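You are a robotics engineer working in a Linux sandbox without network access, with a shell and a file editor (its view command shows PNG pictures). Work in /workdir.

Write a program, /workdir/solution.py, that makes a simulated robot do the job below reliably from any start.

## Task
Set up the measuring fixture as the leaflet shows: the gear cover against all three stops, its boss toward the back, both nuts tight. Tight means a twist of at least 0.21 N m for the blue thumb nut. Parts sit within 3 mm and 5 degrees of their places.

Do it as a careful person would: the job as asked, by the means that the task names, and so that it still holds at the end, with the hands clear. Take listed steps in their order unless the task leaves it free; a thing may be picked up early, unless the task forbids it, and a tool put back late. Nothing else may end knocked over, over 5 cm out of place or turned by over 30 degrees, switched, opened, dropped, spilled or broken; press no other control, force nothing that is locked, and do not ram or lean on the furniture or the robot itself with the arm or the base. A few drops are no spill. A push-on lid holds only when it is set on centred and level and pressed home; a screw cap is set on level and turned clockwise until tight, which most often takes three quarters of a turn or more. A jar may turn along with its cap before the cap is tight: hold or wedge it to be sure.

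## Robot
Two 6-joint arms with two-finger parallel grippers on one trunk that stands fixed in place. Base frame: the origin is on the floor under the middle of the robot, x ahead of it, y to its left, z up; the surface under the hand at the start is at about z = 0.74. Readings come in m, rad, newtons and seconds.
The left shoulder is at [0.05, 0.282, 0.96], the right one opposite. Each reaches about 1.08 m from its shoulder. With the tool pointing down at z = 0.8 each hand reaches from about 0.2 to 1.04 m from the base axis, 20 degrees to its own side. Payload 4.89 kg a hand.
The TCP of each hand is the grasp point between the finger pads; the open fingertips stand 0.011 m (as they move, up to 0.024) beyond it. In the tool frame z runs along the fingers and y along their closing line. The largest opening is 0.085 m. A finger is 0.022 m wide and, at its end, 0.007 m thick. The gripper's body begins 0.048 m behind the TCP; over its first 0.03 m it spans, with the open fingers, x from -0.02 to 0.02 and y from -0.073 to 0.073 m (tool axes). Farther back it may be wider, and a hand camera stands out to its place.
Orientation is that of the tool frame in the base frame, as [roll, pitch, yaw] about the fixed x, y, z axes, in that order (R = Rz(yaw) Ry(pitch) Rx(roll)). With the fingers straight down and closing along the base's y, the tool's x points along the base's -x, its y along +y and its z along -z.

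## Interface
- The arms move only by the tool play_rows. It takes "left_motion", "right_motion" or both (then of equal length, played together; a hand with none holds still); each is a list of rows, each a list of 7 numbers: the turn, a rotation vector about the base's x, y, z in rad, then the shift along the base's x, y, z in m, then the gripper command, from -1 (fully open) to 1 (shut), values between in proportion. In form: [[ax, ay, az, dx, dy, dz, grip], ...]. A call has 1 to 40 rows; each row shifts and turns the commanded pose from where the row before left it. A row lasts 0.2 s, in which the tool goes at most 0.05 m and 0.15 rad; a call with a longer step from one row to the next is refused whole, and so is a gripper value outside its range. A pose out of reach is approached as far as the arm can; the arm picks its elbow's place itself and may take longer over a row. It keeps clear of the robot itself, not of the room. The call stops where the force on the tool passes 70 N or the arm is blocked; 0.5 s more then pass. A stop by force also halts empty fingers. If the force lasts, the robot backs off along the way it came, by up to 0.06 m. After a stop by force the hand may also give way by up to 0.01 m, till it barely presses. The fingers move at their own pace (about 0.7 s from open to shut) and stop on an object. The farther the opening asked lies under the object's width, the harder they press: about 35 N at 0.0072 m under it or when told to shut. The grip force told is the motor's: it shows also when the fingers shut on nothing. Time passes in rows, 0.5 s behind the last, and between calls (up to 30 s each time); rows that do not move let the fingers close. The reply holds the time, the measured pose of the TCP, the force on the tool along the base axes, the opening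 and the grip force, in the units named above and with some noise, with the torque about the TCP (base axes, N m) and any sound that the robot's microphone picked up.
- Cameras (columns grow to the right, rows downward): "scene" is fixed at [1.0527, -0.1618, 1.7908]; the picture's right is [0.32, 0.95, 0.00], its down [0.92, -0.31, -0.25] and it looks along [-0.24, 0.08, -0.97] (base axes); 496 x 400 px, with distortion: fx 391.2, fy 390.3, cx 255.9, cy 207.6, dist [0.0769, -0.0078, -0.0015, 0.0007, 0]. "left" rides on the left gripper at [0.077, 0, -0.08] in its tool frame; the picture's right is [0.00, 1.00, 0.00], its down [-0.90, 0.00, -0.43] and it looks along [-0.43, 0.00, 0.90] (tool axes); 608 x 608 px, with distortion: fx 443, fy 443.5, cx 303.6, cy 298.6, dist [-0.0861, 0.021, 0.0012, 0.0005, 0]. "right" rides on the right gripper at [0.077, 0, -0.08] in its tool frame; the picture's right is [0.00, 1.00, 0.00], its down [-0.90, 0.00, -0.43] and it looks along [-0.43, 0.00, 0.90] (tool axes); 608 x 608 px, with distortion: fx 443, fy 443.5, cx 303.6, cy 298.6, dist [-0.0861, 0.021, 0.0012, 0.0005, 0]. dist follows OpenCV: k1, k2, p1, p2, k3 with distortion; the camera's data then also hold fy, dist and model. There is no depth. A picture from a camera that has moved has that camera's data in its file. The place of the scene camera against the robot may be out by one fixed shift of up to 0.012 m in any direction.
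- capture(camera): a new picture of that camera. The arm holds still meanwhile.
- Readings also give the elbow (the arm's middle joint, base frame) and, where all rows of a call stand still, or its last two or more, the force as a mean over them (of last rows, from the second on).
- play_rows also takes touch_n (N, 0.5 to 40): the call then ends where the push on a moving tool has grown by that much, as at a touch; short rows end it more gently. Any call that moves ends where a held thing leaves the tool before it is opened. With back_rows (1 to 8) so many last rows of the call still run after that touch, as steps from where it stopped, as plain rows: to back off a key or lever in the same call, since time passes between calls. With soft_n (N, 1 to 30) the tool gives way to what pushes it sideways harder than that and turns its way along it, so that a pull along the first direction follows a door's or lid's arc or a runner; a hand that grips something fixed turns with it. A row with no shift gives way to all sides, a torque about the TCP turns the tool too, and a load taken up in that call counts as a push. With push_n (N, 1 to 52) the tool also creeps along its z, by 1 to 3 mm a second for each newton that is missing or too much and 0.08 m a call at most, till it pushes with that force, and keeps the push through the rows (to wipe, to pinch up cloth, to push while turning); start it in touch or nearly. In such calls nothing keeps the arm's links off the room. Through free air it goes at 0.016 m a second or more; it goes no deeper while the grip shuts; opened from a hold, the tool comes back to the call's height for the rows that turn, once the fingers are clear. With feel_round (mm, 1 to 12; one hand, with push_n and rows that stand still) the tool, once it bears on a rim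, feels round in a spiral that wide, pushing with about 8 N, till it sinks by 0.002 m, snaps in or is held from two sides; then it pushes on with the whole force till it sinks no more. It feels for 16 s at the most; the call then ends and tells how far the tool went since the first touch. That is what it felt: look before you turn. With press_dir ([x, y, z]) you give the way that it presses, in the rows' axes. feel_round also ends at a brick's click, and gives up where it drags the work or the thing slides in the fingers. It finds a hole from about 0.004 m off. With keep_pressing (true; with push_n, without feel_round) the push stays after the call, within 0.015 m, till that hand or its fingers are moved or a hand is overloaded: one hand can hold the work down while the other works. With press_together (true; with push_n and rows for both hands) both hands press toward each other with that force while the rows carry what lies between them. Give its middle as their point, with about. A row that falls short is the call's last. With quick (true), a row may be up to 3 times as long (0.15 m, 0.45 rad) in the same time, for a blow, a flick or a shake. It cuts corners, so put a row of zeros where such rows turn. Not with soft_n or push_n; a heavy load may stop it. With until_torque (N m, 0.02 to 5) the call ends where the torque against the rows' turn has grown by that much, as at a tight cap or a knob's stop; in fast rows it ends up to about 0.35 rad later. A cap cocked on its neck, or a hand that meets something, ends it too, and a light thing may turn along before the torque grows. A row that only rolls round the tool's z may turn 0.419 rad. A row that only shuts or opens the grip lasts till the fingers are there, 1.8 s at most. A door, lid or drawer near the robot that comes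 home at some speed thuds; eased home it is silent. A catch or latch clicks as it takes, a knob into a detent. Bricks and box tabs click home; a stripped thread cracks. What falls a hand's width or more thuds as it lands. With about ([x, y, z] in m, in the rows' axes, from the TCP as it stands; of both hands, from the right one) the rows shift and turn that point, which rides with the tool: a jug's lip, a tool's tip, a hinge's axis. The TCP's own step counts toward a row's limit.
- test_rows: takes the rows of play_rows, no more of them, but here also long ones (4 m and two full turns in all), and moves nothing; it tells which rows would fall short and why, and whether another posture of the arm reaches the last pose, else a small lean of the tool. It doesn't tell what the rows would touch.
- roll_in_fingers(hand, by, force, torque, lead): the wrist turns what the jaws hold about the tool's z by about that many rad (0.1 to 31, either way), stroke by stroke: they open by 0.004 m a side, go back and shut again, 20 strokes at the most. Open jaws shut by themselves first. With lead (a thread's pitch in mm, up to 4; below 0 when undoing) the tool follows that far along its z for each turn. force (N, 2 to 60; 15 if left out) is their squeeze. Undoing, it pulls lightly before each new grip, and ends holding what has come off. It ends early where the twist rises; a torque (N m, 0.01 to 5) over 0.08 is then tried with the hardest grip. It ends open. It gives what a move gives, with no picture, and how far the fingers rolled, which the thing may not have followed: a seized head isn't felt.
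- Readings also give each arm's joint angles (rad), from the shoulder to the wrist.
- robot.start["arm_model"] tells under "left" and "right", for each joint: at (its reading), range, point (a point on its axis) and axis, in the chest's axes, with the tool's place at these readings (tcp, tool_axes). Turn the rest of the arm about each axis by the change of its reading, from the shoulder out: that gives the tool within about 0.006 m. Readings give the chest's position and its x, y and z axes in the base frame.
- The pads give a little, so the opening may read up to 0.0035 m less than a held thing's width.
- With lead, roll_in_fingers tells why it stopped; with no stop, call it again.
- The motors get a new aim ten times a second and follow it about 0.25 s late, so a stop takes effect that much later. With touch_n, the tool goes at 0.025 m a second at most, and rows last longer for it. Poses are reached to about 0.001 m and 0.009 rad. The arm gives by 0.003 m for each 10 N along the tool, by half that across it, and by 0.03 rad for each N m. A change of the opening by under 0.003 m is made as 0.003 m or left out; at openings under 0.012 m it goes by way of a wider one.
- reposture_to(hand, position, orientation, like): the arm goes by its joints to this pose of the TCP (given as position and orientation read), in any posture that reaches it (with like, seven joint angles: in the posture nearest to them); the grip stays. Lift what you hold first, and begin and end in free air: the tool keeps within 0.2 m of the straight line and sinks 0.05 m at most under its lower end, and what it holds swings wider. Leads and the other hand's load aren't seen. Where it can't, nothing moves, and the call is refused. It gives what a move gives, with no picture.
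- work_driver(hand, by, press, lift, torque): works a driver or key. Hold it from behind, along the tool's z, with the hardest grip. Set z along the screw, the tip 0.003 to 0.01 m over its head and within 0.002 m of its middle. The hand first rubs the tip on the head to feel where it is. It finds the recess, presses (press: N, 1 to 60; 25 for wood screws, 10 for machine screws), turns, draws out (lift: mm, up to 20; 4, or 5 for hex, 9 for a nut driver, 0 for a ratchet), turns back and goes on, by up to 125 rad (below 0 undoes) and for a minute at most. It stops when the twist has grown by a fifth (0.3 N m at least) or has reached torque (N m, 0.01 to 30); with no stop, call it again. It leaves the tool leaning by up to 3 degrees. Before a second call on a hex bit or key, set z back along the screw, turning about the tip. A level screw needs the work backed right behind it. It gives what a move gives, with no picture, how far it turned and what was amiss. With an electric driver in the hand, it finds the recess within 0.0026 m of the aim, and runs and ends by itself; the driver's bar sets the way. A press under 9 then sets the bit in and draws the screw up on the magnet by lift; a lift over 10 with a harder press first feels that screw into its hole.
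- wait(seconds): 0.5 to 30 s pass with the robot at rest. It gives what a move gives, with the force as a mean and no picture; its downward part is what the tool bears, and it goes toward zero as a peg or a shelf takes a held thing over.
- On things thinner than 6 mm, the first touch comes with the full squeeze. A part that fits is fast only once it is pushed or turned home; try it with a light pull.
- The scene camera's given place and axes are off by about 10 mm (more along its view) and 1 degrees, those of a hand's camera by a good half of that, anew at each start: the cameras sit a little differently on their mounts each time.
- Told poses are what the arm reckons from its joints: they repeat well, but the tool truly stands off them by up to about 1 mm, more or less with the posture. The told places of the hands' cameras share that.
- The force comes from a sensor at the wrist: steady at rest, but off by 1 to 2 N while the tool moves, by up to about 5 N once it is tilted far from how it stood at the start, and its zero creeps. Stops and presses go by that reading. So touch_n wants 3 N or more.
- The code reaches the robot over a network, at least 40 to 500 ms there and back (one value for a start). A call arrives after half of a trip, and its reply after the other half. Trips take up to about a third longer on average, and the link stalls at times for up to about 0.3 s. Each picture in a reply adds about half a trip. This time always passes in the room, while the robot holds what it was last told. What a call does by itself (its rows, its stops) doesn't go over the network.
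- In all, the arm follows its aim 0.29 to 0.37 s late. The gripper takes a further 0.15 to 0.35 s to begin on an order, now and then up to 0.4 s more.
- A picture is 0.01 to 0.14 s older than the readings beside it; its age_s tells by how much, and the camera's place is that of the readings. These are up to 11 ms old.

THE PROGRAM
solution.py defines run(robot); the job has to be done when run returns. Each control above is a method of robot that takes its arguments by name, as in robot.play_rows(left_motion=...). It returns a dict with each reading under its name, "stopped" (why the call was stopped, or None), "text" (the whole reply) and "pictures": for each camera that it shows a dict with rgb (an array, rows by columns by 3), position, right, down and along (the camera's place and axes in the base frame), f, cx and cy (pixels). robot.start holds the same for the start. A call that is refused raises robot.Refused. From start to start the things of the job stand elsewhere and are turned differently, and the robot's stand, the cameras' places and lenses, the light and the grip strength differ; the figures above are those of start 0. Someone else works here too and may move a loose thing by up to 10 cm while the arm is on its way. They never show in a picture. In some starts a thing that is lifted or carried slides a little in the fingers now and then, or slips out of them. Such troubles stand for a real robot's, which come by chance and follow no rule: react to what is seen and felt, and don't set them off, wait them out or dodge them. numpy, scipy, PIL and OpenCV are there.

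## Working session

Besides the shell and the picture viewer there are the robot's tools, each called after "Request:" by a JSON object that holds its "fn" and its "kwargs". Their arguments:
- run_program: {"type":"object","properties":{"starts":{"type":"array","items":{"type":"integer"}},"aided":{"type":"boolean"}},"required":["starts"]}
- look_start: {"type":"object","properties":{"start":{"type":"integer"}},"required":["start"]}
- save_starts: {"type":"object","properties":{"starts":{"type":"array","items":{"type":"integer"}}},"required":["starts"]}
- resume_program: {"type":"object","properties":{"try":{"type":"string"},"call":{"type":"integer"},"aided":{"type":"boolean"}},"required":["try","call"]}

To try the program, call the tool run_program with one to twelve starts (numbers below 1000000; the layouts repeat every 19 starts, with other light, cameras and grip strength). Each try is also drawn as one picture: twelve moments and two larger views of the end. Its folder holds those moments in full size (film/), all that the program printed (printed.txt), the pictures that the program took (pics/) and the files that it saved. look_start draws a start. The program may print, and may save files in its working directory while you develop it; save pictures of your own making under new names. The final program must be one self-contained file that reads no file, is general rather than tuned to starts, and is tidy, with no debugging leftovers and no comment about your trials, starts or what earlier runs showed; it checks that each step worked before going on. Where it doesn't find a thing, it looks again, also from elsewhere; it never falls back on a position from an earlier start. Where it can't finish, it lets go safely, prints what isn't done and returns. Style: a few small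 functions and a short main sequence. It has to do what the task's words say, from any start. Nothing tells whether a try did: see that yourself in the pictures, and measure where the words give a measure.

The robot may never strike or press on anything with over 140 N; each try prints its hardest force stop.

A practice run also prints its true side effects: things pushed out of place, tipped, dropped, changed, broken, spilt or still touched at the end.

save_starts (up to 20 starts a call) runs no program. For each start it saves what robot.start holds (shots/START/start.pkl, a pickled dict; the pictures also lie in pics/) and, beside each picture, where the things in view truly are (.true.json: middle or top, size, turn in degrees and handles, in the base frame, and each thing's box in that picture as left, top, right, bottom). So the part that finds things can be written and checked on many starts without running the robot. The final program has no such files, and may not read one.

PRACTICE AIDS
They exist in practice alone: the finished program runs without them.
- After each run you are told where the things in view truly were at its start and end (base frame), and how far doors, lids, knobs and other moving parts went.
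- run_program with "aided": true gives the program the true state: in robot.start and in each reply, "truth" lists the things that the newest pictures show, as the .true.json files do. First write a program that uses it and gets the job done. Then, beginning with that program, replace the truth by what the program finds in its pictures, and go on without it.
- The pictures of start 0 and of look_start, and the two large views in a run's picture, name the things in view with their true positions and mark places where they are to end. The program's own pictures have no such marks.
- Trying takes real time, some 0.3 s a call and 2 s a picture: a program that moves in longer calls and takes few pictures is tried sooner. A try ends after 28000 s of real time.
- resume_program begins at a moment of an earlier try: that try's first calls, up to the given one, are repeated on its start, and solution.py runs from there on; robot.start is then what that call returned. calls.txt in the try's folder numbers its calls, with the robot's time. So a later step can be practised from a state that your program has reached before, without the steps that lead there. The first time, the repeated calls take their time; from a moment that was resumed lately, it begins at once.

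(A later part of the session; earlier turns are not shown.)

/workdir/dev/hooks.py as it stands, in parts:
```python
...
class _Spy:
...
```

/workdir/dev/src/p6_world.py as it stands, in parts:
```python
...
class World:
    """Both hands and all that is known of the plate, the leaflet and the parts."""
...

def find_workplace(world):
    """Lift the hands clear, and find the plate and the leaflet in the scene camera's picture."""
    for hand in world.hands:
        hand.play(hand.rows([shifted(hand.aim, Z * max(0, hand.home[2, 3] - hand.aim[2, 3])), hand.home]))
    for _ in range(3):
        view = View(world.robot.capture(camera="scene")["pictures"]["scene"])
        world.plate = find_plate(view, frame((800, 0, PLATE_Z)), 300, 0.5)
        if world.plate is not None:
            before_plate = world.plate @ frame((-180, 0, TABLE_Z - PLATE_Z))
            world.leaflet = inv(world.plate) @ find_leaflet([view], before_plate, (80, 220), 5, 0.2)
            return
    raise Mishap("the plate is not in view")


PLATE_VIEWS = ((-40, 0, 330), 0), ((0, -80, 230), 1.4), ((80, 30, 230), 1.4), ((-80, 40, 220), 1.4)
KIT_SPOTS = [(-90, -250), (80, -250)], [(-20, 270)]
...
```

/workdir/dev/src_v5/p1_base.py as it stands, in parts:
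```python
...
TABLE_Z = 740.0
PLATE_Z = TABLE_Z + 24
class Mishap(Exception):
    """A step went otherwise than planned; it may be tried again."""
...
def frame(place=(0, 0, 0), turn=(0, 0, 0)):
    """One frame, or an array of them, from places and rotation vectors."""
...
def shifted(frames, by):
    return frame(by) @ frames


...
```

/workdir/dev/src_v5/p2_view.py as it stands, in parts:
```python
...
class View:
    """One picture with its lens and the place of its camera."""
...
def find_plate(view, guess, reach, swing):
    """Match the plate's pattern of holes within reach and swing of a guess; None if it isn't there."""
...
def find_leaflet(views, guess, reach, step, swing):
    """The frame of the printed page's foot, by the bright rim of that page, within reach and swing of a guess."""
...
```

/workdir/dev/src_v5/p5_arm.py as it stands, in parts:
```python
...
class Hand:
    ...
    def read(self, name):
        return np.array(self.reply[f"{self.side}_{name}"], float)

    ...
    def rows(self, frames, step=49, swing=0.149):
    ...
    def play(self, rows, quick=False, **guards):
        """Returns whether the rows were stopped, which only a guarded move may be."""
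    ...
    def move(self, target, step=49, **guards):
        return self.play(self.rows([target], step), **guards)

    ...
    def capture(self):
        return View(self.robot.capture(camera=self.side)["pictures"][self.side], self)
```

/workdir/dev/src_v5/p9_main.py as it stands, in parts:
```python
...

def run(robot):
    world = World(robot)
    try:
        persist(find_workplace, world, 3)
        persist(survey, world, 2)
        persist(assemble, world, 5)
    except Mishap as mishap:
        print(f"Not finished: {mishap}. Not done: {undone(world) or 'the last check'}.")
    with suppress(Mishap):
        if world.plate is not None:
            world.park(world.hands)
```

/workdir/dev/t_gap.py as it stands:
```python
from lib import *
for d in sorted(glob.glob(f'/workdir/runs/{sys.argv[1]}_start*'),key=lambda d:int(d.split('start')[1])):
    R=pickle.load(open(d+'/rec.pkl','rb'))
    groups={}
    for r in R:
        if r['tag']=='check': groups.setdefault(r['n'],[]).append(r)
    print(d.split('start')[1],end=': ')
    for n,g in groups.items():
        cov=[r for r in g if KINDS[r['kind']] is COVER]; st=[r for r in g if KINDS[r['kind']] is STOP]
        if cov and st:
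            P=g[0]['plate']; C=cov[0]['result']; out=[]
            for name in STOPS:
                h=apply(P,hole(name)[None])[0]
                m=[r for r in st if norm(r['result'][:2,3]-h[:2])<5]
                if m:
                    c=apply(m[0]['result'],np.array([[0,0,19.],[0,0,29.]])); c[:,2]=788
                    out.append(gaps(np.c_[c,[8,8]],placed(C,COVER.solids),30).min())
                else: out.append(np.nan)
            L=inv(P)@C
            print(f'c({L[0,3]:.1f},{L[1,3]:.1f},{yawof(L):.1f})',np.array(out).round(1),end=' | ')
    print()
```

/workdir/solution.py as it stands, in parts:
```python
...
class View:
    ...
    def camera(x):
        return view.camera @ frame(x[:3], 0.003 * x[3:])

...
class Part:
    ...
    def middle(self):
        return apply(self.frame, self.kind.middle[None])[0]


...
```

Request:
{"fn": "run_program", "kwargs": {"starts": [45,41,42,43,44,53,54,56,57,59,60,61], "aided": false}}

```text
start 45: the program ran to its end; ended at 803 s after 325 calls; force stops 0; side effects: none; picture: runs/017_start45/film.png
truly, at the start (base frame, m): short rest peg middle [0.742, -0.225, 0.763], turned -51.0 degrees; short rest peg middle [0.668, -0.062, 0.763], turned 48.0 degrees; short rest peg middle [0.777, -0.322, 0.763], turned 2.0 degrees; tall stop peg middle [0.809, -0.279, 0.756], turned -94.0 degrees; tall stop peg middle [0.797, -0.141, 0.769], turned 22.0 degrees; tall stop peg middle [0.594, -0.159, 0.748], turned 88.0 degrees; gear cover middle [0.729, 0.342, 0.762], turned -140.0 degrees; strap clamp middle [0.925, -0.283, 0.756], turned 90.0 degrees; strap clamp middle [0.953, -0.217, 0.753], turned 0.0 degrees; blue thumb nut middle [0.855, 0.2, 0.756], turned 90.0 degrees; blue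 thumb nut middle [0.855, 0.28, 0.756], turned 90.0 degrees; fixture leaflet middle [0.515, 0.08, 0.873], turned 90.0 degrees; fixture kit board middle [0.785, 0.01, 0.759], turned 90.0 degrees; grid plate middle [0.785, 0.01, 0.786], turned 90.0 degrees
truly, at the end (base frame, m): tall stop peg middle [0.74, -0.02, 0.773], turned -153.0 degrees; tall stop peg middle [0.77, -0.051, 0.773], turned 9.0 degrees; tall stop peg middle [0.74, 0.04, 0.773], turned -111.0 degrees; gear cover middle [0.78, 0.005, 0.796], turned 89.0 degrees; strap clamp middle [0.8, -0.052, 0.784], turned 89.0 degrees; strap clamp middle [0.801, 0.071, 0.784], turned -90.0 degrees; blue thumb nut middle [0.8, -0.05, 0.812], turned 48.0 degrees; blue thumb nut middle [0.8, 0.07, 0.812], turned 44.0 degrees

start 41: the program ran to its end; ended at 796 s after 305 calls; force stops 0; side effects: none; picture: runs/017_start41/film.png
truly, at the start (base frame, m): short rest peg middle [0.666, -0.277, 0.756], turned 140.0 degrees; short rest peg middle [0.74, 0.202, 0.763], turned -29.0 degrees; short rest peg middle [0.661, -0.181, 0.763], turned 102.0 degrees; tall stop peg middle [0.749, -0.298, 0.769], turned -26.0 degrees; tall stop peg middle [0.68, -0.314, 0.761], turned 166.0 degrees; tall stop peg middle [0.69, 0.064, 0.769], turned 69.0 degrees; gear cover middle [0.686, 0.376, 0.762], turned -135.0 degrees; strap clamp middle [0.845, -0.1, 0.768], turned 15.0 degrees; strap clamp middle [0.974, -0.153, 0.751], turned -92.0 degrees; blue thumb nut middle [0.855, 0.25, 0.756], turned 90.0 degrees; blue thumb nut middle [0.855, 0.33, 0.756], turned 90.0 degrees; fixture leaflet middle [0.515, 0.13, 0.873], turned 90.0 degrees; grid plate middle [0.785, 0.06, 0.786],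 turned 90.0 degrees; fixture kit board middle [0.785, 0.06, 0.759], turned 90.0 degrees
truly, at the end (base frame, m): tall stop peg middle [0.74, 0.03, 0.773], turned -27.0 degrees; tall stop peg middle [0.74, 0.09, 0.773], turned 169.0 degrees; tall stop peg middle [0.77, -0.001, 0.773], turned 98.0 degrees; gear cover middle [0.78, 0.055, 0.796], turned 89.0 degrees; strap clamp middle [0.799, -0.002, 0.784], turned 90.0 degrees; strap clamp middle [0.799, 0.121, 0.784], turned -90.0 degrees; blue thumb nut middle [0.8, 0.12, 0.812], turned 53.0 degrees; blue thumb nut middle [0.8, 0.0, 0.812], turned 73.0 degrees

start 42: the program ran to its end; ended at 639 s after 304 calls; force stops 0; side effects: none; picture: runs/017_start42/film.png
truly, at the start (base frame, m): short rest peg middle [0.631, -0.297, 0.763], turned 10.0 degrees; short rest peg middle [0.682, 0.055, 0.763], turned 164.0 degrees; short rest peg middle [0.705, -0.322, 0.763], turned -105.0 degrees; tall stop peg middle [0.611, -0.331, 0.761], turned -135.0 degrees; tall stop peg middle [0.734, -0.248, 0.769], turned 56.0 degrees; tall stop peg middle [0.658, 0.005, 0.769], turned 11.0 degrees; gear cover middle [0.744, 0.284, 0.762], turned -47.0 degrees; strap clamp middle [0.853, -0.196, 0.768], turned -41.0 degrees; strap clamp middle [0.954, -0.316, 0.753], turned -7.0 degrees; blue thumb nut middle [0.855, 0.2, 0.756], turned 90.0 degrees; blue thumb nut middle [0.855, 0.28, 0.756], turned 90.0 degrees; fixture leaflet middle [0.515, 0.08, 0.873], turned 90.0 degrees; grid plate middle [0.785, 0.01, 0.786], turned 90.0 degrees; fixture kit board middle [0.785, 0.01, 0.759], turned 90.0 degrees
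truly, at the end (base frame, m): tall stop peg middle [0.74, -0.02, 0.773], turned -135.0 degrees; tall stop peg middle [0.74, 0.04, 0.773], turned 63.0 degrees; tall stop peg middle [0.77, -0.05, 0.773], turned -9.0 degrees; gear cover middle [0.78, 0.005, 0.796], turned 90.0 degrees; strap clamp middle [0.801, -0.051, 0.784], turned 88.0 degrees; strap clamp middle [0.8, 0.072, 0.784], turned -92.0 degrees; blue thumb nut middle [0.8, -0.05, 0.812], turned 59.0 degrees; blue thumb nut middle [0.8, 0.07, 0.812], turned 54.0 degrees

start 43: the program ran to its end; ended at 719 s after 332 calls; force stops 0; side effects: none; picture: runs/017_start43/film.png
truly, at the start (base frame, m): short rest peg middle [0.712, -0.365, 0.763], turned -149.0 degrees; short rest peg middle [0.593, -0.219, 0.748], turned -90.0 degrees; short rest peg middle [0.805, -0.33, 0.763], turned 115.0 degrees; tall stop peg middle [0.766, -0.431, 0.748], turned -1.0 degrees; tall stop peg middle [0.639, -0.338, 0.769], turned -25.0 degrees; tall stop peg middle [0.739, -0.188, 0.756], turned -71.0 degrees; gear cover middle [0.744, 0.262, 0.762], turned -180.0 degrees; strap clamp middle [0.89, -0.373, 0.756], turned 54.0 degrees; strap clamp middle [0.927, -0.197, 0.753], turned 11.0 degrees; blue thumb nut middle [0.855, 0.15, 0.756], turned 90.0 degrees; blue thumb nut middle [0.855, 0.23, 0.756], turned 90.0 degrees; fixture leaflet middle [0.515, 0.03, 0.873], turned 90.0 degrees; grid plate middle [0.785, -0.04, 0.786], turned 90.0 degrees
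truly, at the end (base frame, m): short rest peg middle [0.8, -0.01, 0.767], turned -175.0 degrees; short rest peg middle [0.8, -0.07, 0.767], turned 33.0 degrees; tall stop peg middle [0.74, -0.07, 0.773], turned 81.0 degrees; tall stop peg middle [0.77, -0.1, 0.773], turned -9.0 degrees; tall stop peg middle [0.74, -0.01, 0.773], turned 27.0 degrees; gear cover middle [0.779, -0.045, 0.796], turned 89.0 degrees; strap clamp middle [0.8, -0.101, 0.784], turned 90.0 degrees; strap clamp middle [0.8, 0.022, 0.784], turned -90.0 degrees; blue thumb nut middle [0.8, -0.1, 0.812], turned 55.0 degrees; blue thumb nut middle [0.8, 0.02, 0.812], turned 52.0 degrees

start 44: the program ran to its end; ended at 718 s after 300 calls; force stops 0; side effects: none; picture: runs/017_start44/film.png
truly, at the start (base frame, m): short rest peg middle [0.629, -0.268, 0.763], turned -159.0 degrees; short rest peg middle [0.668, -0.071, 0.763], turned 51.0 degrees; short rest peg middle [0.825, -0.299, 0.763], turned 87.0 degrees; tall stop peg middle [0.659, -0.307, 0.769], turned 126.0 degrees; tall stop peg middle [0.612, -0.317, 0.761], turned 111.0 degrees; tall stop peg middle [0.777, -0.125, 0.769], turned -45.0 degrees; gear cover middle [0.758, 0.246, 0.762], turned -101.0 degrees; strap clamp middle [0.902, -0.143, 0.768], turned -159.0 degrees; strap clamp middle [0.95, -0.332, 0.753], turned 8.0 degrees; blue thumb nut middle [0.855, 0.2, 0.756], turned 90.0 degrees; blue thumb nut middle [0.78, 0.363, 0.756], turned -38.0 degrees; fixture leaflet middle [0.515, 0.08, 0.873], turned 90.0 degrees; grid plate middle [0.785, 0.01, 0.786], turned 90.0 degrees; fixture kit board middle [0.785, 0.01, 0.759], turned 90.0 degrees
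truly, at the end (base frame, m): short rest peg middle [0.8, -0.02, 0.767], turned -71.0 degrees; short rest peg middle [0.8, 0.04, 0.767], turned 72.0 degrees; tall stop peg middle [0.77, -0.05, 0.773], turned 135.0 degrees; tall stop peg middle [0.74, -0.02, 0.773], turned 116.0 degrees; tall stop peg middle [0.74, 0.04, 0.773], turned -45.0 degrees; gear cover middle [0.78, 0.005, 0.796], turned 90.0 degrees; strap clamp middle [0.801, 0.072, 0.784], turned -90.0 degrees; strap clamp middle [0.8, -0.051, 0.784], turned 90.0 degrees; blue thumb nut middle [0.8, 0.07, 0.812], turned 68.0 degrees; blue thumb nut middle [0.8, -0.05, 0.812], turned -44.0 degrees

start 53: the program ran to its end; ended at 678 s after 321 calls; force stops 0; side effects: none; picture: runs/017_start53/film.png
truly, at the start (base frame, m): short rest peg middle [0.731, -0.288, 0.763], turned -143.0 degrees; short rest peg middle [0.664, -0.005, 0.763], turned -11.0 degrees; short rest peg middle [0.765, -0.225, 0.765], turned 90.0 degrees; tall stop peg middle [0.824, -0.295, 0.769], turned -89.0 degrees; tall stop peg middle [0.799, -0.225, 0.769], turned 108.0 degrees; tall stop peg middle [0.732, -0.161, 0.769], turned -147.0 degrees; gear cover middle [0.7, 0.3, 0.762], turned -76.0 degrees; strap clamp middle [0.96, -0.146, 0.751], turned 111.0 degrees; strap clamp middle [0.905, -0.273, 0.756], turned -92.0 degrees; blue thumb nut middle [0.855, 0.2, 0.756], turned 90.0 degrees; blue thumb nut middle [0.781, 0.283, 0.756], turned -50.0 degrees; fixture leaflet middle [0.515, 0.08, 0.873], turned 90.0 degrees; grid plate middle [0.785, 0.01, 0.786], turned 90.0 degrees; fixture kit board middle [0.785, 0.01, 0.759], turned 90.0 degrees
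truly, at the end (base frame, m): tall stop peg middle [0.74, 0.04, 0.773], turned -81.0 degrees; tall stop peg middle [0.74, -0.02, 0.773], turned 117.0 degrees; tall stop peg middle [0.77, -0.051, 0.773], turned -153.0 degrees; gear cover middle [0.78, 0.005, 0.796], turned 89.0 degrees; strap clamp middle [0.801, 0.071, 0.784], turned -90.0 degrees; strap clamp middle [0.8, -0.052, 0.784], turned 89.0 degrees; blue thumb nut middle [0.8, -0.05, 0.812], turned 48.0 degrees; blue thumb nut middle [0.8, 0.07, 0.812], turned -85.0 degrees

start 54: the program ran to its end; ended at 700 s after 334 calls; force stops 0; side effects: none; picture: runs/017_start54/film.png
truly, at the start (base frame, m): short rest peg middle [0.814, -0.192, 0.763], turned 92.0 degrees; short rest peg middle [0.67, 0.129, 0.763], turned -72.0 degrees; short rest peg middle [0.805, -0.303, 0.763], turned 11.0 degrees; tall stop peg middle [0.796, -0.356, 0.761], turned 107.0 degrees; tall stop peg middle [0.729, -0.276, 0.769], turned 9.0 degrees; tall stop peg middle [0.651, -0.158, 0.756], turned 89.0 degrees; gear cover middle [0.719, 0.28, 0.762], turned 157.0 degrees; strap clamp middle [0.91, -0.257, 0.766], turned 173.0 degrees; strap clamp middle [0.931, -0.178, 0.756], turned 116.0 degrees; blue thumb nut middle [0.855, 0.2, 0.756], turned 90.0 degrees; blue thumb nut middle [0.779, 0.36, 0.756], turned 163.0 degrees; fixture leaflet middle [0.515, 0.08, 0.873], turned 90.0 degrees; fixture kit board middle [0.785, 0.01, 0.759], turned 90.0 degrees; grid plate middle [0.785, 0.01, 0.786], turned 90.0 degrees
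truly, at the end (base frame, m): tall stop peg middle [0.74, -0.019, 0.773], turned 99.0 degrees; tall stop peg middle [0.77, -0.05, 0.773], turned 8.0 degrees; tall stop peg middle [0.74, 0.041, 0.773], turned -27.0 degrees; gear cover middle [0.78, 0.006, 0.796], turned 89.0 degrees; strap clamp middle [0.801, 0.072, 0.784], turned -90.0 degrees; strap clamp middle [0.8, -0.051, 0.784], turned 90.0 degrees; blue thumb nut middle [0.8, -0.049, 0.812], turned 60.0 degrees; blue thumb nut middle [0.8, 0.071, 0.812], turned 120.0 degrees

start 56: the program ran to its end; ended at 596 s after 307 calls; force stops 0; side effects: none; picture: runs/017_start56/film.png
truly, at the start (base frame, m): short rest peg middle [0.819, -0.311, 0.763], turned -17.0 degrees; short rest peg middle [0.665, -0.204, 0.763], turned -40.0 degrees; short rest peg middle [0.824, -0.237, 0.763], turned -11.0 degrees; tall stop peg middle [0.646, -0.263, 0.769], turned 134.0 degrees; tall stop peg middle [0.728, -0.361, 0.761], turned 69.0 degrees; tall stop peg middle [0.674, -0.08, 0.769], turned 153.0 degrees; gear cover middle [0.745, 0.309, 0.762], turned 72.0 degrees; strap clamp middle [0.935, -0.235, 0.756], turned 96.0 degrees; strap clamp middle [0.893, -0.391, 0.748], turned -62.0 degrees; blue thumb nut middle [0.855, 0.2, 0.756], turned 90.0 degrees; blue thumb nut middle [0.855, 0.28, 0.756], turned 90.0 degrees; fixture leaflet middle [0.513, 0.097, 0.873], turned 90.0 degrees; grid plate middle [0.785, 0.01, 0.786], turned 90.0 degrees; fixture kit board middle [0.785, 0.01, 0.759], turned 90.0 degrees
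truly, at the end (base frame, m): tall stop peg middle [0.77, -0.051, 0.773], turned 135.0 degrees; tall stop peg middle [0.74, 0.04, 0.773], turned 63.0 degrees; tall stop peg middle [0.739, -0.02, 0.773], turned 150.0 degrees; gear cover middle [0.779, 0.005, 0.796], turned 90.0 degrees; strap clamp middle [0.801, 0.072, 0.784], turned -90.0 degrees; strap clamp middle [0.799, -0.052, 0.784], turned 90.0 degrees; blue thumb nut middle [0.8, -0.05, 0.812], turned 46.0 degrees; blue thumb nut middle [0.8, 0.07, 0.812], turned 57.0 degrees

start 57: the program ran to its end; ended at 662 s after 301 calls; force stops 0; side effects: none; picture: runs/017_start57/film.png
truly, at the start (base frame, m): short rest peg middle [0.761, -0.361, 0.755], turned 142.0 degrees; short rest peg middle [0.608, -0.198, 0.755], turned 67.0 degrees; short rest peg middle [0.65, -0.281, 0.763], turned -46.0 degrees; tall stop peg middle [0.739, -0.285, 0.769], turned -171.0 degrees; tall stop peg middle [0.698, -0.331, 0.769], turned -122.0 degrees; tall stop peg middle [0.655, -0.048, 0.769], turned -164.0 degrees; gear cover middle [0.71, 0.295, 0.762], turned -40.0 degrees; strap clamp middle [0.945, -0.362, 0.752], turned 100.0 degrees; strap clamp middle [0.907, -0.206, 0.756], turned -100.0 degrees; blue thumb nut middle [0.832, 0.206, 0.756], turned -167.0 degrees; blue thumb nut middle [0.855, 0.28, 0.756], turned 90.0 degrees; fixture leaflet middle [0.515, 0.08, 0.873], turned 90.0 degrees; grid plate middle [0.785, 0.01, 0.786], turned 90.0 degrees; fixture kit board middle [0.785, 0.01, 0.759], turned 90.0 degrees
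truly, at the end (base frame, m): tall stop peg middle [0.74, 0.04, 0.773], turned -171.0 degrees; tall stop peg middle [0.74, -0.02, 0.773], turned -117.0 degrees; tall stop peg middle [0.77, -0.051, 0.773], turned -171.0 degrees; gear cover middle [0.78, 0.005, 0.796], turned 90.0 degrees; strap clamp middle [0.8, 0.071, 0.784], turned -90.0 degrees; strap clamp middle [0.801, -0.051, 0.784], turned 90.0 degrees; blue thumb nut middle [0.8, -0.05, 0.812], turned 157.0 degrees; blue thumb nut middle [0.8, 0.07, 0.812], turned 63.0 degrees

start 59: the program ran to its end; ended at 627 s after 288 calls; force stops 0; side effects: none; picture: runs/017_start59/film.png
truly, at the start (base frame, m): short rest peg middle [0.833, -0.463, 0.755], turned -166.0 degrees; short rest peg middle [0.709, -0.063, 0.763], turned -16.0 degrees; short rest peg middle [0.874, -0.422, 0.763], turned 66.0 degrees; tall stop peg middle [0.643, -0.411, 0.748], turned -92.0 degrees; tall stop peg middle [0.701, -0.36, 0.756], turned 90.0 degrees; tall stop peg middle [0.73, -0.23, 0.769], turned -158.0 degrees; gear cover middle [0.81, 0.171, 0.762], turned -98.0 degrees; strap clamp middle [0.874, -0.364, 0.756], turned 162.0 degrees; strap clamp middle [0.991, -0.269, 0.753], turned -40.0 degrees; blue thumb nut middle [0.905, 0.1, 0.756], turned 90.0 degrees; blue thumb nut middle [0.905, 0.18, 0.756], turned 90.0 degrees; fixture leaflet middle [0.562, 0.027, 0.873], turned 90.0 degrees; grid plate middle [0.835, -0.09, 0.786], turned 90.0 degrees; fixture kit board middle [0.835, -0.09, 0.759], turned 90.0 degrees
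truly, at the end (base frame, m): short rest peg middle [0.85, -0.06, 0.767], turned -14.0 degrees; tall stop peg middle [0.79, -0.12, 0.773], turned -63.0 degrees; tall stop peg middle [0.79, -0.06, 0.773], turned 9.0 degrees; tall stop peg middle [0.82, -0.151, 0.773], turned -153.0 degrees; gear cover middle [0.829, -0.095, 0.796], turned 90.0 degrees; strap clamp middle [0.851, -0.152, 0.784], turned 90.0 degrees; strap clamp middle [0.851, -0.029, 0.784], turned -90.0 degrees; blue thumb nut middle [0.85, -0.15, 0.812], turned 36.0 degrees; blue thumb nut middle [0.85, -0.03, 0.812], turned 57.0 degrees

start 60: the program ran to its end; ended at 640 s after 299 calls; force stops 0; side effects: none; picture: runs/017_start60/film.png
truly, at the start (base frame, m): short rest peg middle [0.666, -0.277, 0.756], turned 140.0 degrees; short rest peg middle [0.74, 0.202, 0.763], turned -29.0 degrees; short rest peg middle [0.661, -0.181, 0.763], turned 102.0 degrees; tall stop peg middle [0.749, -0.298, 0.769], turned -26.0 degrees; tall stop peg middle [0.68, -0.314, 0.761], turned 166.0 degrees; tall stop peg middle [0.69, 0.064, 0.769], turned 69.0 degrees; gear cover middle [0.686, 0.376, 0.762], turned -135.0 degrees; strap clamp middle [0.845, -0.099, 0.768], turned 15.0 degrees; strap clamp middle [0.974, -0.153, 0.751], turned -92.0 degrees; blue thumb nut middle [0.855, 0.25, 0.756], turned 90.0 degrees; blue thumb nut middle [0.855, 0.33, 0.756], turned 90.0 degrees; fixture leaflet middle [0.515, 0.13, 0.873], turned 90.0 degrees; grid plate middle [0.785, 0.06, 0.786], turned 90.0 degrees; fixture kit board middle [0.785, 0.06, 0.759], turned 90.0 degrees
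truly, at the end (base frame, m): tall stop peg middle [0.739, 0.03, 0.773], turned -24.0 degrees; tall stop peg middle [0.74, 0.09, 0.773], turned 171.0 degrees; tall stop peg middle [0.77, 0.0, 0.773], turned 81.0 degrees; gear cover middle [0.779, 0.055, 0.796], turned 90.0 degrees; strap clamp middle [0.8, -0.002, 0.784], turned 90.0 degrees; strap clamp middle [0.799, 0.123, 0.784], turned -90.0 degrees; blue thumb nut middle [0.8, 0.0, 0.812], turned 44.0 degrees; blue thumb nut middle [0.8, 0.12, 0.812], turned 57.0 degrees

start 61: the program ran to its end; ended at 636 s after 313 calls; force stops 0; side effects: none; picture: runs/017_start61/film.png
truly, at the start (base frame, m): short rest peg middle [0.631, -0.297, 0.763], turned 10.0 degrees; short rest peg middle [0.682, 0.055, 0.763], turned 164.0 degrees; short rest peg middle [0.705, -0.322, 0.763], turned -105.0 degrees; tall stop peg middle [0.611, -0.331, 0.761], turned -135.0 degrees; tall stop peg middle [0.734, -0.248, 0.769], turned 56.0 degrees; tall stop peg middle [0.658, 0.005, 0.769], turned 11.0 degrees; gear cover middle [0.744, 0.284, 0.762], turned -47.0 degrees; strap clamp middle [0.852, -0.197, 0.768], turned -41.0 degrees; strap clamp middle [0.954, -0.317, 0.753], turned -7.0 degrees; blue thumb nut middle [0.855, 0.2, 0.756], turned 90.0 degrees; blue thumb nut middle [0.855, 0.28, 0.756], turned 90.0 degrees; fixture leaflet middle [0.515, 0.08, 0.873], turned 90.0 degrees; grid plate middle [0.785, 0.01, 0.786], turned 90.0 degrees; fixture kit board middle [0.785, 0.01, 0.759], turned 90.0 degrees
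truly, at the end (base frame, m): tall stop peg middle [0.77, -0.051, 0.773], turned -135.0 degrees; tall stop peg middle [0.74, 0.04, 0.773], turned 63.0 degrees; tall stop peg middle [0.74, -0.02, 0.773], turned 9.0 degrees; gear cover middle [0.78, 0.005, 0.796], turned 90.0 degrees; strap clamp middle [0.8, -0.051, 0.784], turned 90.0 degrees; strap clamp middle [0.801, 0.072, 0.784], turned -90.0 degrees; blue thumb nut middle [0.8, -0.05, 0.812], turned 55.0 degrees; blue thumb nut middle [0.8, 0.07, 0.812], turned 43.0 degrees
```

```bash
cd /workdir; python3 dev/t_sum.py 017 | cut -c1-150 | uniq -c | head -80; python3 dev/t_gap.py 017; cat runs/017_start*/printed.txt
```

```text
      1 41 gaps [-1.29 -0.77 -0.15] push 3 felt 2 tw ['0.36/5/g32', '0.38/5/g32'] tilt 
      2       MISHAP slip
      1 42 gaps [-1.05 -0.42 -0.27] push 3 felt 6 tw ['0.38/9/g38', '0.38/6/g38'] tilt 
      1       MISHAP slip
      1 43 gaps [-1.17 -0.91 -0.42] push 3 felt 1 tw ['0.32/15/g24', '0.32/15/g24'] tilt 
      1       MISHAP a stop peg is not where it was
      1 44 gaps [-1.35 -0.75 -0.25] push 3 felt 4 tw ['0.36/7/g38', '0.44/4/g38'] tilt 
      2       MISHAP slip
      1 45 gaps [-1.13 -0.78 -0.19] push 3 felt 1 tw ['0.37/6/g40', '0.39/4/g40'] tilt 
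      2       MISHAP slip
      1 53 gaps [-1.16 -0.58  0.01] push 3 felt 0 tw ['0.35/18/g27', '0.33/13/g28'] tilt 
      1       MISHAP the fingers did not get hold of a strap clamp
      1 54 gaps [-0.91 -0.78 -0.06] push 3 felt 5 tw ['0.29/24/g27', '0.31/18/g27'] tilt 
      1 56 gaps [-1.08 -0.89 -0.37] push 3 felt 2 tw ['0.30/20/g28', '0.29/23/g28'] tilt 
      1 57 gaps [-1.21 -0.6  -0.47] push 3 felt 0 tw ['0.34/23/g30', '0.31/18/g30'] tilt 
      1 59 gaps [-1.41 -0.59 -0.59] push 3 felt 2 tw ['0.35/9/g41', '0.40/7/g41'] tilt 
      1 60 gaps [-1.12 -0.56 -0.25] push 3 felt 1 tw ['0.33/13/g31', '0.33/15/g31'] tilt 
      1 61 gaps [-1.11 -0.62 -0.36] push 3 felt 2 tw ['0.30/21/g26', '0.31/18/g26'] tilt 
41: c(-6.0,-6.0,89.6) [-0.1 -0.1 -0.1] | c(-5.8,-5.6,89.3) [-0.2 -0.2 -0.1] | c(-5.6,-5.4,89.4) [-0.1 -0.2  0. ] | 
42: c(-6.0,-5.9,90.2) [ 0.1 -0.2 -0.1] | c(-5.7,-5.2,89.9) [-0.2 -0.2 -0.2] | c(-5.5,-5.0,89.9) [-0.2 -0.3 -0.1] | 
43: c(-6.2,-5.9,89.9) [ 0. -0.  0.] | c(-6.1,-5.6,89.6) [-0.3 -0.1  0. ] | c(-5.8,-5.2,89.5) [-1.1 -0.2 -0.2] | 
44: c(-6.1,-6.0,89.9) [-0.1 -0.1 -0. ] | c(-6.0,-5.6,89.6) [-0.2 -0.1 -0.1] | c(-5.6,-5.4,89.5) [-0.1 -0.2 -0.2] | 
45: c(-6.0,-5.9,89.9) [-0.  -0.1  0. ] | c(-5.8,-5.6,89.5) [-0.3 -0.1  0. ] | c(-5.6,-5.2,89.4) [ 0.  -0.3 -0. ] | 
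53: c(-5.6,-5.9,89.6) [-0.  -0.2 -0.1] | c(-5.6,-5.6,89.4) [-0.1 -0.1  0.1] | c(-5.4,-5.2,89.4) [ 0.  -0.2  0.2] | 
54: c(-6.2,-5.9,90.0) [-0.  -0.1 -0. ] | c(-5.8,-5.6,89.3) [-0.3 -0.1 -0. ] | c(-5.6,-5.0,89.3) [-0.1 -0.2  0. ] | 
56: c(-6.0,-5.8,90.0) [ 0.  -0.1 -0.1] | c(-5.9,-5.6,89.6) [-0.3 -0.  -0.1] | c(-5.7,-5.1,89.5) [-0.1 -0.2 -0.2] | 
57: c(-6.1,-5.8,90.2) [ 0.1 -0.2 -0. ] | c(-5.9,-5.5,89.9) [-0.3 -0.1 -0. ] | c(-5.6,-5.2,89.9) [-0.1 -0.3 -0.2] | 
59: c(-5.8,-5.9,90.5) [-0.   0.2  0.1] | c(-5.6,-5.5,90.4) [-0.3  0.4  0.1] | c(-5.7,-5.4,90.0) [-0.2 -0.2 -0.2] | 
60: c(-5.9,-5.9,90.1) [-0.1 -0.1 -0.1] | c(-5.7,-5.5,89.7) [-0.1 -0.1 -0. ] | c(-5.5,-5.1,89.7) [-0.1 -0.2 -0.1] | 
61: c(-6.0,-5.9,90.0) [ 0.  -0.1  0. ] | c(-5.9,-5.5,89.6) [-0.1 -0.1  0.1] | c(-5.6,-5.1,89.8) [ 0.  -0.2 -0.2] | 
```

View /workdir/runs/017_start45/film.png

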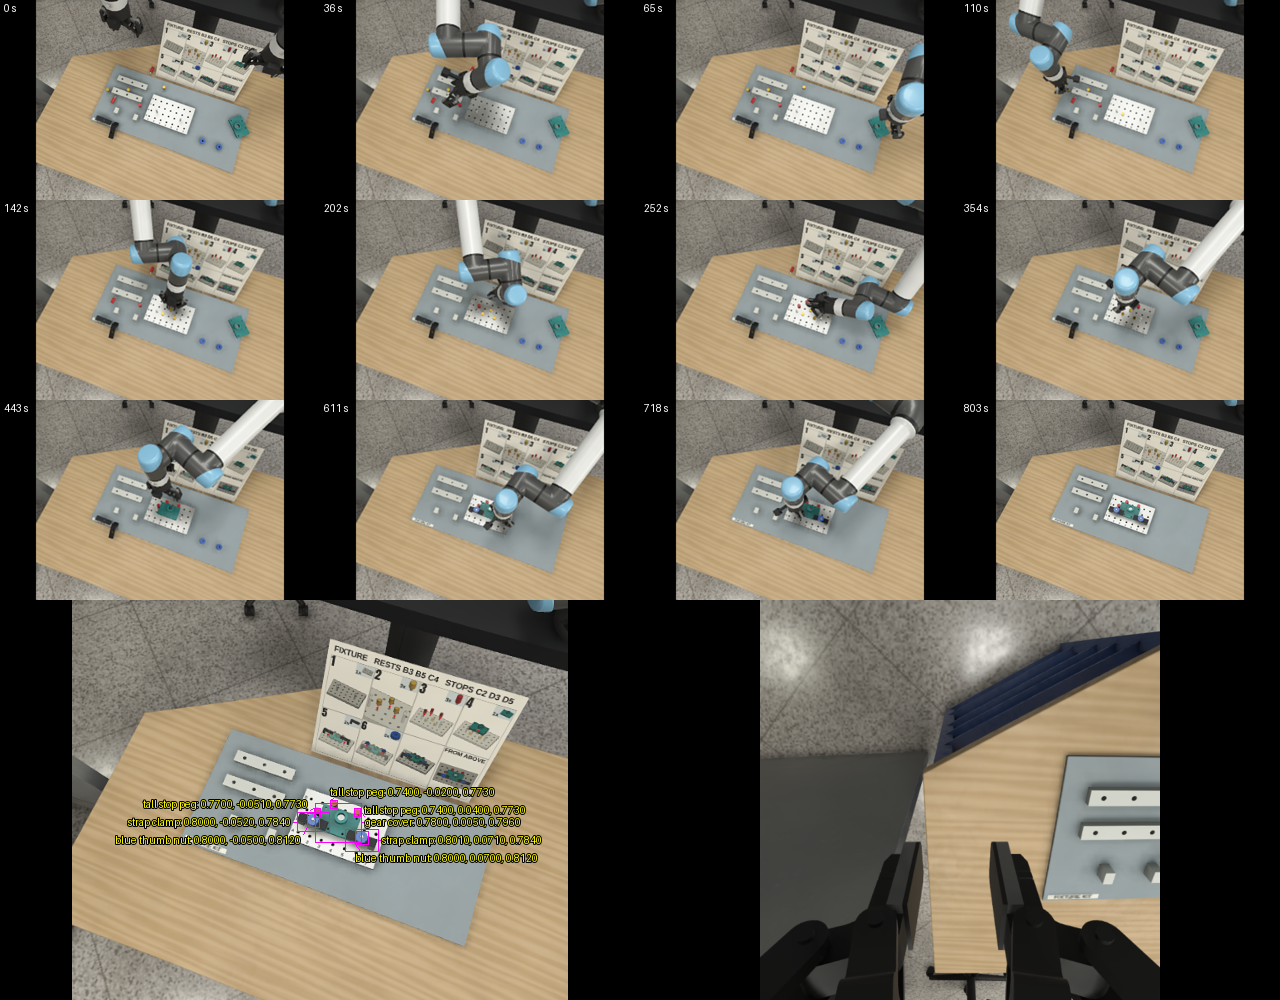

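```bash
cd /workdir && python3 - <<'E'
p='dev/src/p6_world.py'; s=open(p).read()
a=s.index("def find_workplace(world):"); b=s.index("PLATE_VIEWS =")
s=s[:a]+'''def overviews(world):
    """Lift the hands clear, and picture the table: by the scene camera, then by each hand from high above it."""
    for hand in world.hands:
        hand.play(hand.rows([shifted(hand.aim, Z * max(0, hand.home[2, 3] - hand.aim[2, 3])), hand.home]))
    yield View(world.robot.capture(camera="scene")["pictures"]["scene"])
    for hand in world.hands:
        hand.move(shifted(hand.home, (80, -350 * hand.outward, 20)))
        view = hand.capture()
        hand.move(hand.home)
        yield view


def find_workplace(world):
    """Find the plate and, roughly, the leaflet."""
    views = []
    for view in overviews(world):
        views.append(view)
        world.plate = find_plate(view, frame((800, 0, PLATE_Z)), 300, 0.5)
        if world.plate is not None:
            before_plate = world.plate @ frame((-180, 0, TABLE_Z - PLATE_Z))
            world.leaflet = inv(world.plate) @ find_leaflet(views, before_plate, (80, 220), 5, 0.2)
            return
    raise Mishap("the plate is not in view")


'''+s[b:]
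open(p,'w').write(s)
open('dev/exp_over.py','w').write('''
def run(robot):
    world = World(_Spy(robot))
    views = []
    for view in overviews(world):
        views.append(view)
        plate = find_plate(view, frame((800, 0, PLATE_Z)), 300, 0.5)
        if plate is None:
            print('none'); continue
        leaf = find_leaflet(views, plate @ frame((-180, 0, TABLE_Z - PLATE_Z)), (80, 220), 5, 0.2)
        print(plate[:3, 3], np.degrees(np.arctan2(plate[1, 0], plate[0, 0])).round(1), leaf[:3, 3], np.degrees(np.arctan2(leaf[1, 0], leaf[0, 0])).round(1))
''')
E
python3 dev/build.py hooks.py exp_over.py
```

```text
1645 lines
```

Request:
{"fn": "run_program", "kwargs": {"starts": [0,2,3,5], "aided": true}}

```text
start 0: the program ran to its end; ended at 23 s after 9 calls; force stops 0; side effects: none; picture: runs/018_start0/film.png
truly, at the start (base frame, m): short rest peg middle [0.761, -0.361, 0.755], turned 142.0 degrees; short rest peg middle [0.608, -0.198, 0.755], turned 67.0 degrees; short rest peg middle [0.65, -0.281, 0.763], turned -46.0 degrees; tall stop peg middle [0.739, -0.285, 0.769], turned -171.0 degrees; tall stop peg middle [0.698, -0.331, 0.769], turned -122.0 degrees; tall stop peg middle [0.655, -0.048, 0.769], turned -164.0 degrees; gear cover middle [0.71, 0.295, 0.762], turned -40.0 degrees; strap clamp middle [0.945, -0.362, 0.752], turned 100.0 degrees; strap clamp middle [0.907, -0.206, 0.756], turned -100.0 degrees; blue thumb nut middle [0.832, 0.206, 0.756], turned -167.0 degrees; blue thumb nut middle [0.855, 0.28, 0.756], turned 90.0 degrees; fixture leaflet middle [0.515, 0.08, 0.873], turned 90.0 degrees; grid plate middle [0.785, 0.01, 0.786], turned 90.0 degrees; fixture kit board middle [0.785, 0.01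, 0.759], turned 90.0 degrees
truly, at the end (base frame, m): short rest peg middle [0.761, -0.361, 0.755], turned 142.0 degrees; short rest peg middle [0.608, -0.198, 0.755], turned 67.0 degrees; short rest peg middle [0.65, -0.281, 0.763], turned -46.0 degrees; tall stop peg middle [0.739, -0.285, 0.769], turned -171.0 degrees; tall stop peg middle [0.698, -0.331, 0.769], turned -122.0 degrees; tall stop peg middle [0.655, -0.048, 0.769], turned -164.0 degrees; gear cover middle [0.71, 0.295, 0.762], turned -40.0 degrees; strap clamp middle [0.945, -0.362, 0.752], turned 100.0 degrees; strap clamp middle [0.907, -0.206, 0.756], turned -100.0 degrees; blue thumb nut middle [0.832, 0.206, 0.756], turned -167.0 degrees; blue thumb nut middle [0.855, 0.28, 0.756], turned 90.0 degrees
[806. -14. 764.] 0.0 [631.  56. 740.] 0.0
[782.  22. 764.] 0.0 [632.  57. 740.] 0.0
[780.   6. 764.] 0.0 [630.  56. 740.] 0.0

start 2: the program ran to its end; ended at 23 s after 9 calls; force stops 0; side effects: none; picture: runs/018_start2/film.png
truly, at the start (base frame, m): short rest peg middle [0.833, -0.463, 0.755], turned -166.0 degrees; short rest peg middle [0.709, -0.063, 0.763], turned -16.0 degrees; short rest peg middle [0.874, -0.422, 0.763], turned 66.0 degrees; tall stop peg middle [0.643, -0.411, 0.748], turned -92.0 degrees; tall stop peg middle [0.701, -0.36, 0.756], turned 90.0 degrees; tall stop peg middle [0.73, -0.23, 0.769], turned -157.0 degrees; gear cover middle [0.81, 0.171, 0.762], turned -98.0 degrees; strap clamp middle [0.874, -0.364, 0.756], turned 162.0 degrees; strap clamp middle [0.991, -0.269, 0.753], turned -40.0 degrees; blue thumb nut middle [0.905, 0.1, 0.756], turned 90.0 degrees; blue thumb nut middle [0.905, 0.18, 0.756], turned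 90.0 degrees; fixture leaflet middle [0.562, 0.027, 0.873], turned 90.0 degrees; grid plate middle [0.835, -0.09, 0.786], turned 90.0 degrees
truly, at the end (base frame, m): short rest peg middle [0.833, -0.463, 0.755], turned -166.0 degrees; short rest peg middle [0.709, -0.063, 0.763], turned -16.0 degrees; short rest peg middle [0.874, -0.422, 0.763], turned 66.0 degrees; tall stop peg middle [0.643, -0.411, 0.748], turned -92.0 degrees; tall stop peg middle [0.701, -0.36, 0.756], turned 90.0 degrees; tall stop peg middle [0.73, -0.23, 0.769], turned -157.0 degrees; gear cover middle [0.81, 0.171, 0.762], turned -98.0 degrees; strap clamp middle [0.874, -0.364, 0.756], turned 162.0 degrees; strap clamp middle [0.991, -0.269, 0.753], turned -40.0 degrees; blue thumb nut middle [0.905, 0.1, 0.756], turned 90.0 degrees; blue thumb nut middle [0.905, 0.18, 0.756], turned 90.0 degrees
[836. -70. 764.] -1.4 [661.06  54.5  740.  ] -1.4
[828. -84. 764.] 0.0 [653.  56. 740.] 0.0
[834. -94. 764.] 0.0 [654.  56. 740.] 0.0

start 3: the program ran to its end; ended at 23 s after 9 calls; force stops 0; side effects: none; picture: runs/018_start3/film.png
truly, at the start (base frame, m): short rest peg middle [0.666, -0.277, 0.756], turned 140.0 degrees; short rest peg middle [0.74, 0.202, 0.763], turned -29.0 degrees; short rest peg middle [0.661, -0.181, 0.763], turned 102.0 degrees; tall stop peg middle [0.749, -0.298, 0.769], turned -26.0 degrees; tall stop peg middle [0.68, -0.314, 0.761], turned 166.0 degrees; tall stop peg middle [0.69, 0.064, 0.769], turned 69.0 degrees; gear cover middle [0.686, 0.376, 0.762], turned -135.0 degrees; strap clamp middle [0.845, -0.1, 0.768], turned 15.0 degrees; strap clamp middle [0.974, -0.153, 0.751], turned -92.0 degrees; blue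 thumb nut middle [0.855, 0.25, 0.756], turned 90.0 degrees; blue thumb nut middle [0.855, 0.33, 0.756], turned 90.0 degrees; fixture leaflet middle [0.515, 0.13, 0.873], turned 90.0 degrees; grid plate middle [0.785, 0.06, 0.786], turned 90.0 degrees; fixture kit board middle [0.785, 0.06, 0.759], turned 90.0 degrees
truly, at the end (base frame, m): short rest peg middle [0.666, -0.277, 0.756], turned 140.0 degrees; short rest peg middle [0.74, 0.202, 0.763], turned -29.0 degrees; short rest peg middle [0.661, -0.181, 0.763], turned 102.0 degrees; tall stop peg middle [0.749, -0.298, 0.769], turned -26.0 degrees; tall stop peg middle [0.68, -0.314, 0.761], turned 166.0 degrees; tall stop peg middle [0.69, 0.064, 0.769], turned 69.0 degrees; gear cover middle [0.686, 0.376, 0.762], turned -135.0 degrees; strap clamp middle [0.845, -0.1, 0.768], turned 15.0 degrees; strap clamp middle [0.974, -0.153, 0.751], turned -92.0 degrees; blue thumb nut middle [0.855, 0.25, 0.756], turned 90.0 degrees; blue thumb nut middle [0.855, 0.33, 0.756], turned 90.0 degrees
[788.  48. 764.] 0.0 [598. 118. 740.] 0.0
[798.  64. 764.] 0.0 [588. 109. 740.] -4.3
[798.  58. 764.] 0.0 [618. 138. 740.] 1.4

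start 5: the program ran to its end; ended at 25 s after 9 calls; force stops 0; side effects: none; picture: runs/018_start5/film.png
truly, at the start (base frame, m): short rest peg middle [0.712, -0.365, 0.763], turned -149.0 degrees; short rest peg middle [0.593, -0.218, 0.748], turned -90.0 degrees; short rest peg middle [0.805, -0.33, 0.763], turned 115.0 degrees; tall stop peg middle [0.766, -0.43, 0.748], turned -1.0 degrees; tall stop peg middle [0.639, -0.338, 0.769], turned -25.0 degrees; tall stop peg middle [0.739, -0.187, 0.756], turned -71.0 degrees; gear cover middle [0.744, 0.262, 0.762], turned -180.0 degrees; strap clamp middle [0.891, -0.373, 0.756], turned 54.0 degrees; strap clamp middle [0.927, -0.196, 0.753], turned 11.0 degrees; blue thumb nut middle [0.855, 0.15, 0.756], turned 90.0 degrees; blue thumb nut middle [0.855, 0.23, 0.756], turned 90.0 degrees; fixture leaflet middle [0.515, 0.03, 0.873], turned 90.0 degrees; grid plate middle [0.785, -0.04, 0.786], turned 90.0 degrees
truly, at the end (base frame, m): short rest peg middle [0.712, -0.365, 0.763], turned -149.0 degrees; short rest peg middle [0.593, -0.218, 0.748], turned -90.0 degrees; short rest peg middle [0.805, -0.33, 0.763], turned 115.0 degrees; tall stop peg middle [0.766, -0.43, 0.748], turned -1.0 degrees; tall stop peg middle [0.639, -0.338, 0.769], turned -25.0 degrees; tall stop peg middle [0.739, -0.187, 0.756], turned -71.0 degrees; gear cover middle [0.744, 0.262, 0.762], turned -180.0 degrees; strap clamp middle [0.891, -0.373, 0.756], turned 54.0 degrees; strap clamp middle [0.927, -0.196, 0.753], turned 11.0 degrees; blue thumb nut middle [0.855, 0.15, 0.756], turned 90.0 degrees; blue thumb nut middle [0.855, 0.23, 0.756], turned 90.0 degrees
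[800. -62. 764.] 0.0 [625.   8. 740.] 0.0
[788. -34. 764.] 0.0 [623.  11. 740.] 0.0
[788. -32. 764.] 0.0 [623.   8. 740.] 0.0
```

```bash
cd /workdir && python3 - <<'E'
p='dev/src/p6_world.py'; s=open(p).read()
a=s.index("def overviews(world):"); b=s.index("PLATE_VIEWS =")
s=s[:a]+'''def overview(hand):
    """A picture from high above the table's middle."""
    hand.move(shifted(hand.home, (80, -350 * hand.outward, 20)))
    view = hand.capture()
    hand.move(hand.home)
    return view


def find_workplace(world):
    """Lift the hands clear, and find the plate and the leaflet. The hands' cameras help out the scene camera."""
    for hand in world.hands:
        hand.play(hand.rows([shifted(hand.aim, Z * max(0, hand.home[2, 3] - hand.aim[2, 3])), hand.home]))
    scene = View(world.robot.capture(camera="scene")["pictures"]["scene"])
    for hand in (None, *world.hands):
        world.plate = find_plate(overview(hand) if hand else scene, frame((800, 0, PLATE_Z)), 300, 0.5)
        if world.plate is not None:
            before_plate = world.plate @ frame((-180, 0, TABLE_Z - PLATE_Z))
            world.leaflet = inv(world.plate) @ find_leaflet([scene], before_plate, (80, 220), 5, 0.2)
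            return
    raise Mishap("the plate is not in view")


'''+s[b:]
open(p,'w').write(s)
E
python3 dev/build.py && python3 dev/lint.py && python3 -c "
import importlib.util as u
s=u.spec_from_file_location('s','/workdir/solution.py'); m=u.module_from_spec(s); s.loader.exec_module(m); print('imports ok')"
grep -n '#' solution.py | grep -v -- '-----' | cut -c1-160; grep -n -i -E 'trial|start [0-9]|earlier|layout|truth' solution.py; md5sum solution.py; rm -rf dev/src_v5; cp -r dev/src dev/src_v5; cp solution.py dev/final_v5.py
```

```text
1578 lines
unused arg blueness r
size refine 25
size find_parts 29
161 functions
imports ok
410:    colour: object      # about 1 on the part and 0 off it, from red, green and blue
411:    body: list          # the solids that have this colour
413:    postures: list      # the ways it may lie, apart from its heading; the first is the likeliest
414:    stable: list        # the ways it may be laid on the board
415:    depth: float        # how far it goes into or over something at its place
416:    seats: list = field(default_factory=list)       # spare places where it stays upright
419:    twin: object = None         # a move that leaves its coloured outline as it is,
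420:    mark: object = None         # and a solid whose edges tell the two apart
455:    place: object = None        # the place in the fixture that it has taken
1353:SEATED, TIGHT, FIRM = 0.15, 0.25, 0.38      # N m: the nut touches, is tight with a margin, has had enough
1456:PATIENCE = 12       # setbacks in a row
1457:Push = namedtuple("Push", "spot direction stops")       # the spot is in the cover's frame
536:        trials = pivot @ frame(steps[:, :3], steps[:, 3:]) @ inv(pivot) @ guess
539:            points, normals = outline(view, kind.pieces, trials[0], blockers)
541:                pixels = view.project(apply(trials, points))
550:    return trials[0], np.concatenate(fits).mean()
553:def crease_scores(view, trials, blur):
555:    where, points = trials[len(trials) // 2], CREASES.mean(1)
562:        return np.zeros(len(trials))
567:    slopes = (sample(gradient, view.project(apply(trials, points[shown]))) * normals).sum(2)
46e055655e9dc17be9f7a9ea88b25015  solution.py
```

```bash
cd /workdir && ls runs/017_start45 && sed -n 60,75p runs/017_start45/calls.txt | cut -c1-260; grep -n -i -E "slip|left the|leaves" runs/017_start45/calls.txt | cut -c1-260; grep -B1 -A1 MISHAP runs/017_start45/trace.txt | cut -c1-260; cat dev/t_sum.py
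```

```text
calls.txt
film
film.png
log.pkl
pics
printed.txt
rec.pkl
solution.py
trace.txt
60 139.4 s play_rows
61 142.2 s play_rows
62 142.6 s capture
63 146.2 s play_rows
64 147.8 s play_rows
65 149.7 s play_rows
66 150.1 s capture
67 152.3 s play_rows
68 155.2 s play_rows
69 155.5 s capture
70 159.0 s play_rows
71 160.8 s play_rows
72 163.1 s play_rows
73 163.5 s capture
74 166.8 s play_rows
75 168.4 s play_rows
#95 t=217.4 l 16  p [688.3   7.2 821.3] F [0.5, 0.6, -0.6] [-0.09, 0.08, 0.04] w 0.0 stopped in row 5 (left hand): the held thing left the tool; the commanded pose is now the measured one 
MISHAP stopped in row 5 (left hand): the held thing left the tool; the commanded pose is now the measured one
#96 t=219.4 l 5  p [676.8  94.4 949. ] F [1.5, -1.8, -0.5] [0.17, 0.17, -0.12] w 0.0  
--
#129 t=305.1 r 19  p [676.6 -69.3 850.7] F [0.8, 0.1, 0.9] [0.04, 0.02, -0.08] w 0.0 stopped in row 6 (right hand): the held thing left the tool; the commanded pose is now the measured one 
MISHAP stopped in row 6 (right hand): the held thing left the tool; the commanded pose is now the measured one
#130 t=307.1 r 4  p [644.4  23.2 944. ] F [1.3, -0.3, 1.4] [0.15, 0.03, -0.16] w 0.0  
import sys,glob,re,pickle,numpy as np
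from lib import PLATES
for d in sorted(glob.glob(f'/workdir/runs/{sys.argv[1]}_start*'),key=lambda d:int(d.split('start')[1])):
    k=int(d.split('start')[1]); L=open(d+'/trace.txt').read().splitlines()
    g=[l[5:] for l in L if l.startswith('gaps')]; 
    tw=[]
    for l in L:
        if l.startswith('twists'):
            v=[float(x) for x in re.findall(r'-?\d+\.\d*',l)]; tw.append(f'{max(v[2:]):.2f}/{len(v)-2}/g{v[1]:.0f}')
    ev=[re.sub(r'stopped in row.*held thing.*','slip',l)[:60] for l in L if l.startswith(('MISHAP','RESTART','Traceback','NO PLAN'))]
    odd=[re.search(r"^(#\d+).*\{('.*)",l).groups() for l in L if l.startswith('#') and re.search(r"\{'(?!stops so far|touch_n|push_n|until_t|quick|the \w+ tool went)",l)]
    last=[]
    try:
        for n,name,kw,rep in pickle.load(open(d+'/log.pkl','rb')):
            if name=='capture' and rep.get('truth'): last=rep['truth']
    except Exception as e: ev.append('nolog')
    print(k,'gaps',g[-1] if g else '', 'push',sum(l.startswith('pushed') for l in L),'felt',sum(l.startswith('felt') for l in L),'tw',tw,'tilt',[t['tilt'] for t in last if t['name'].startswith('tall')] or '')
    for e in ev+odd: print('     ',e)
```

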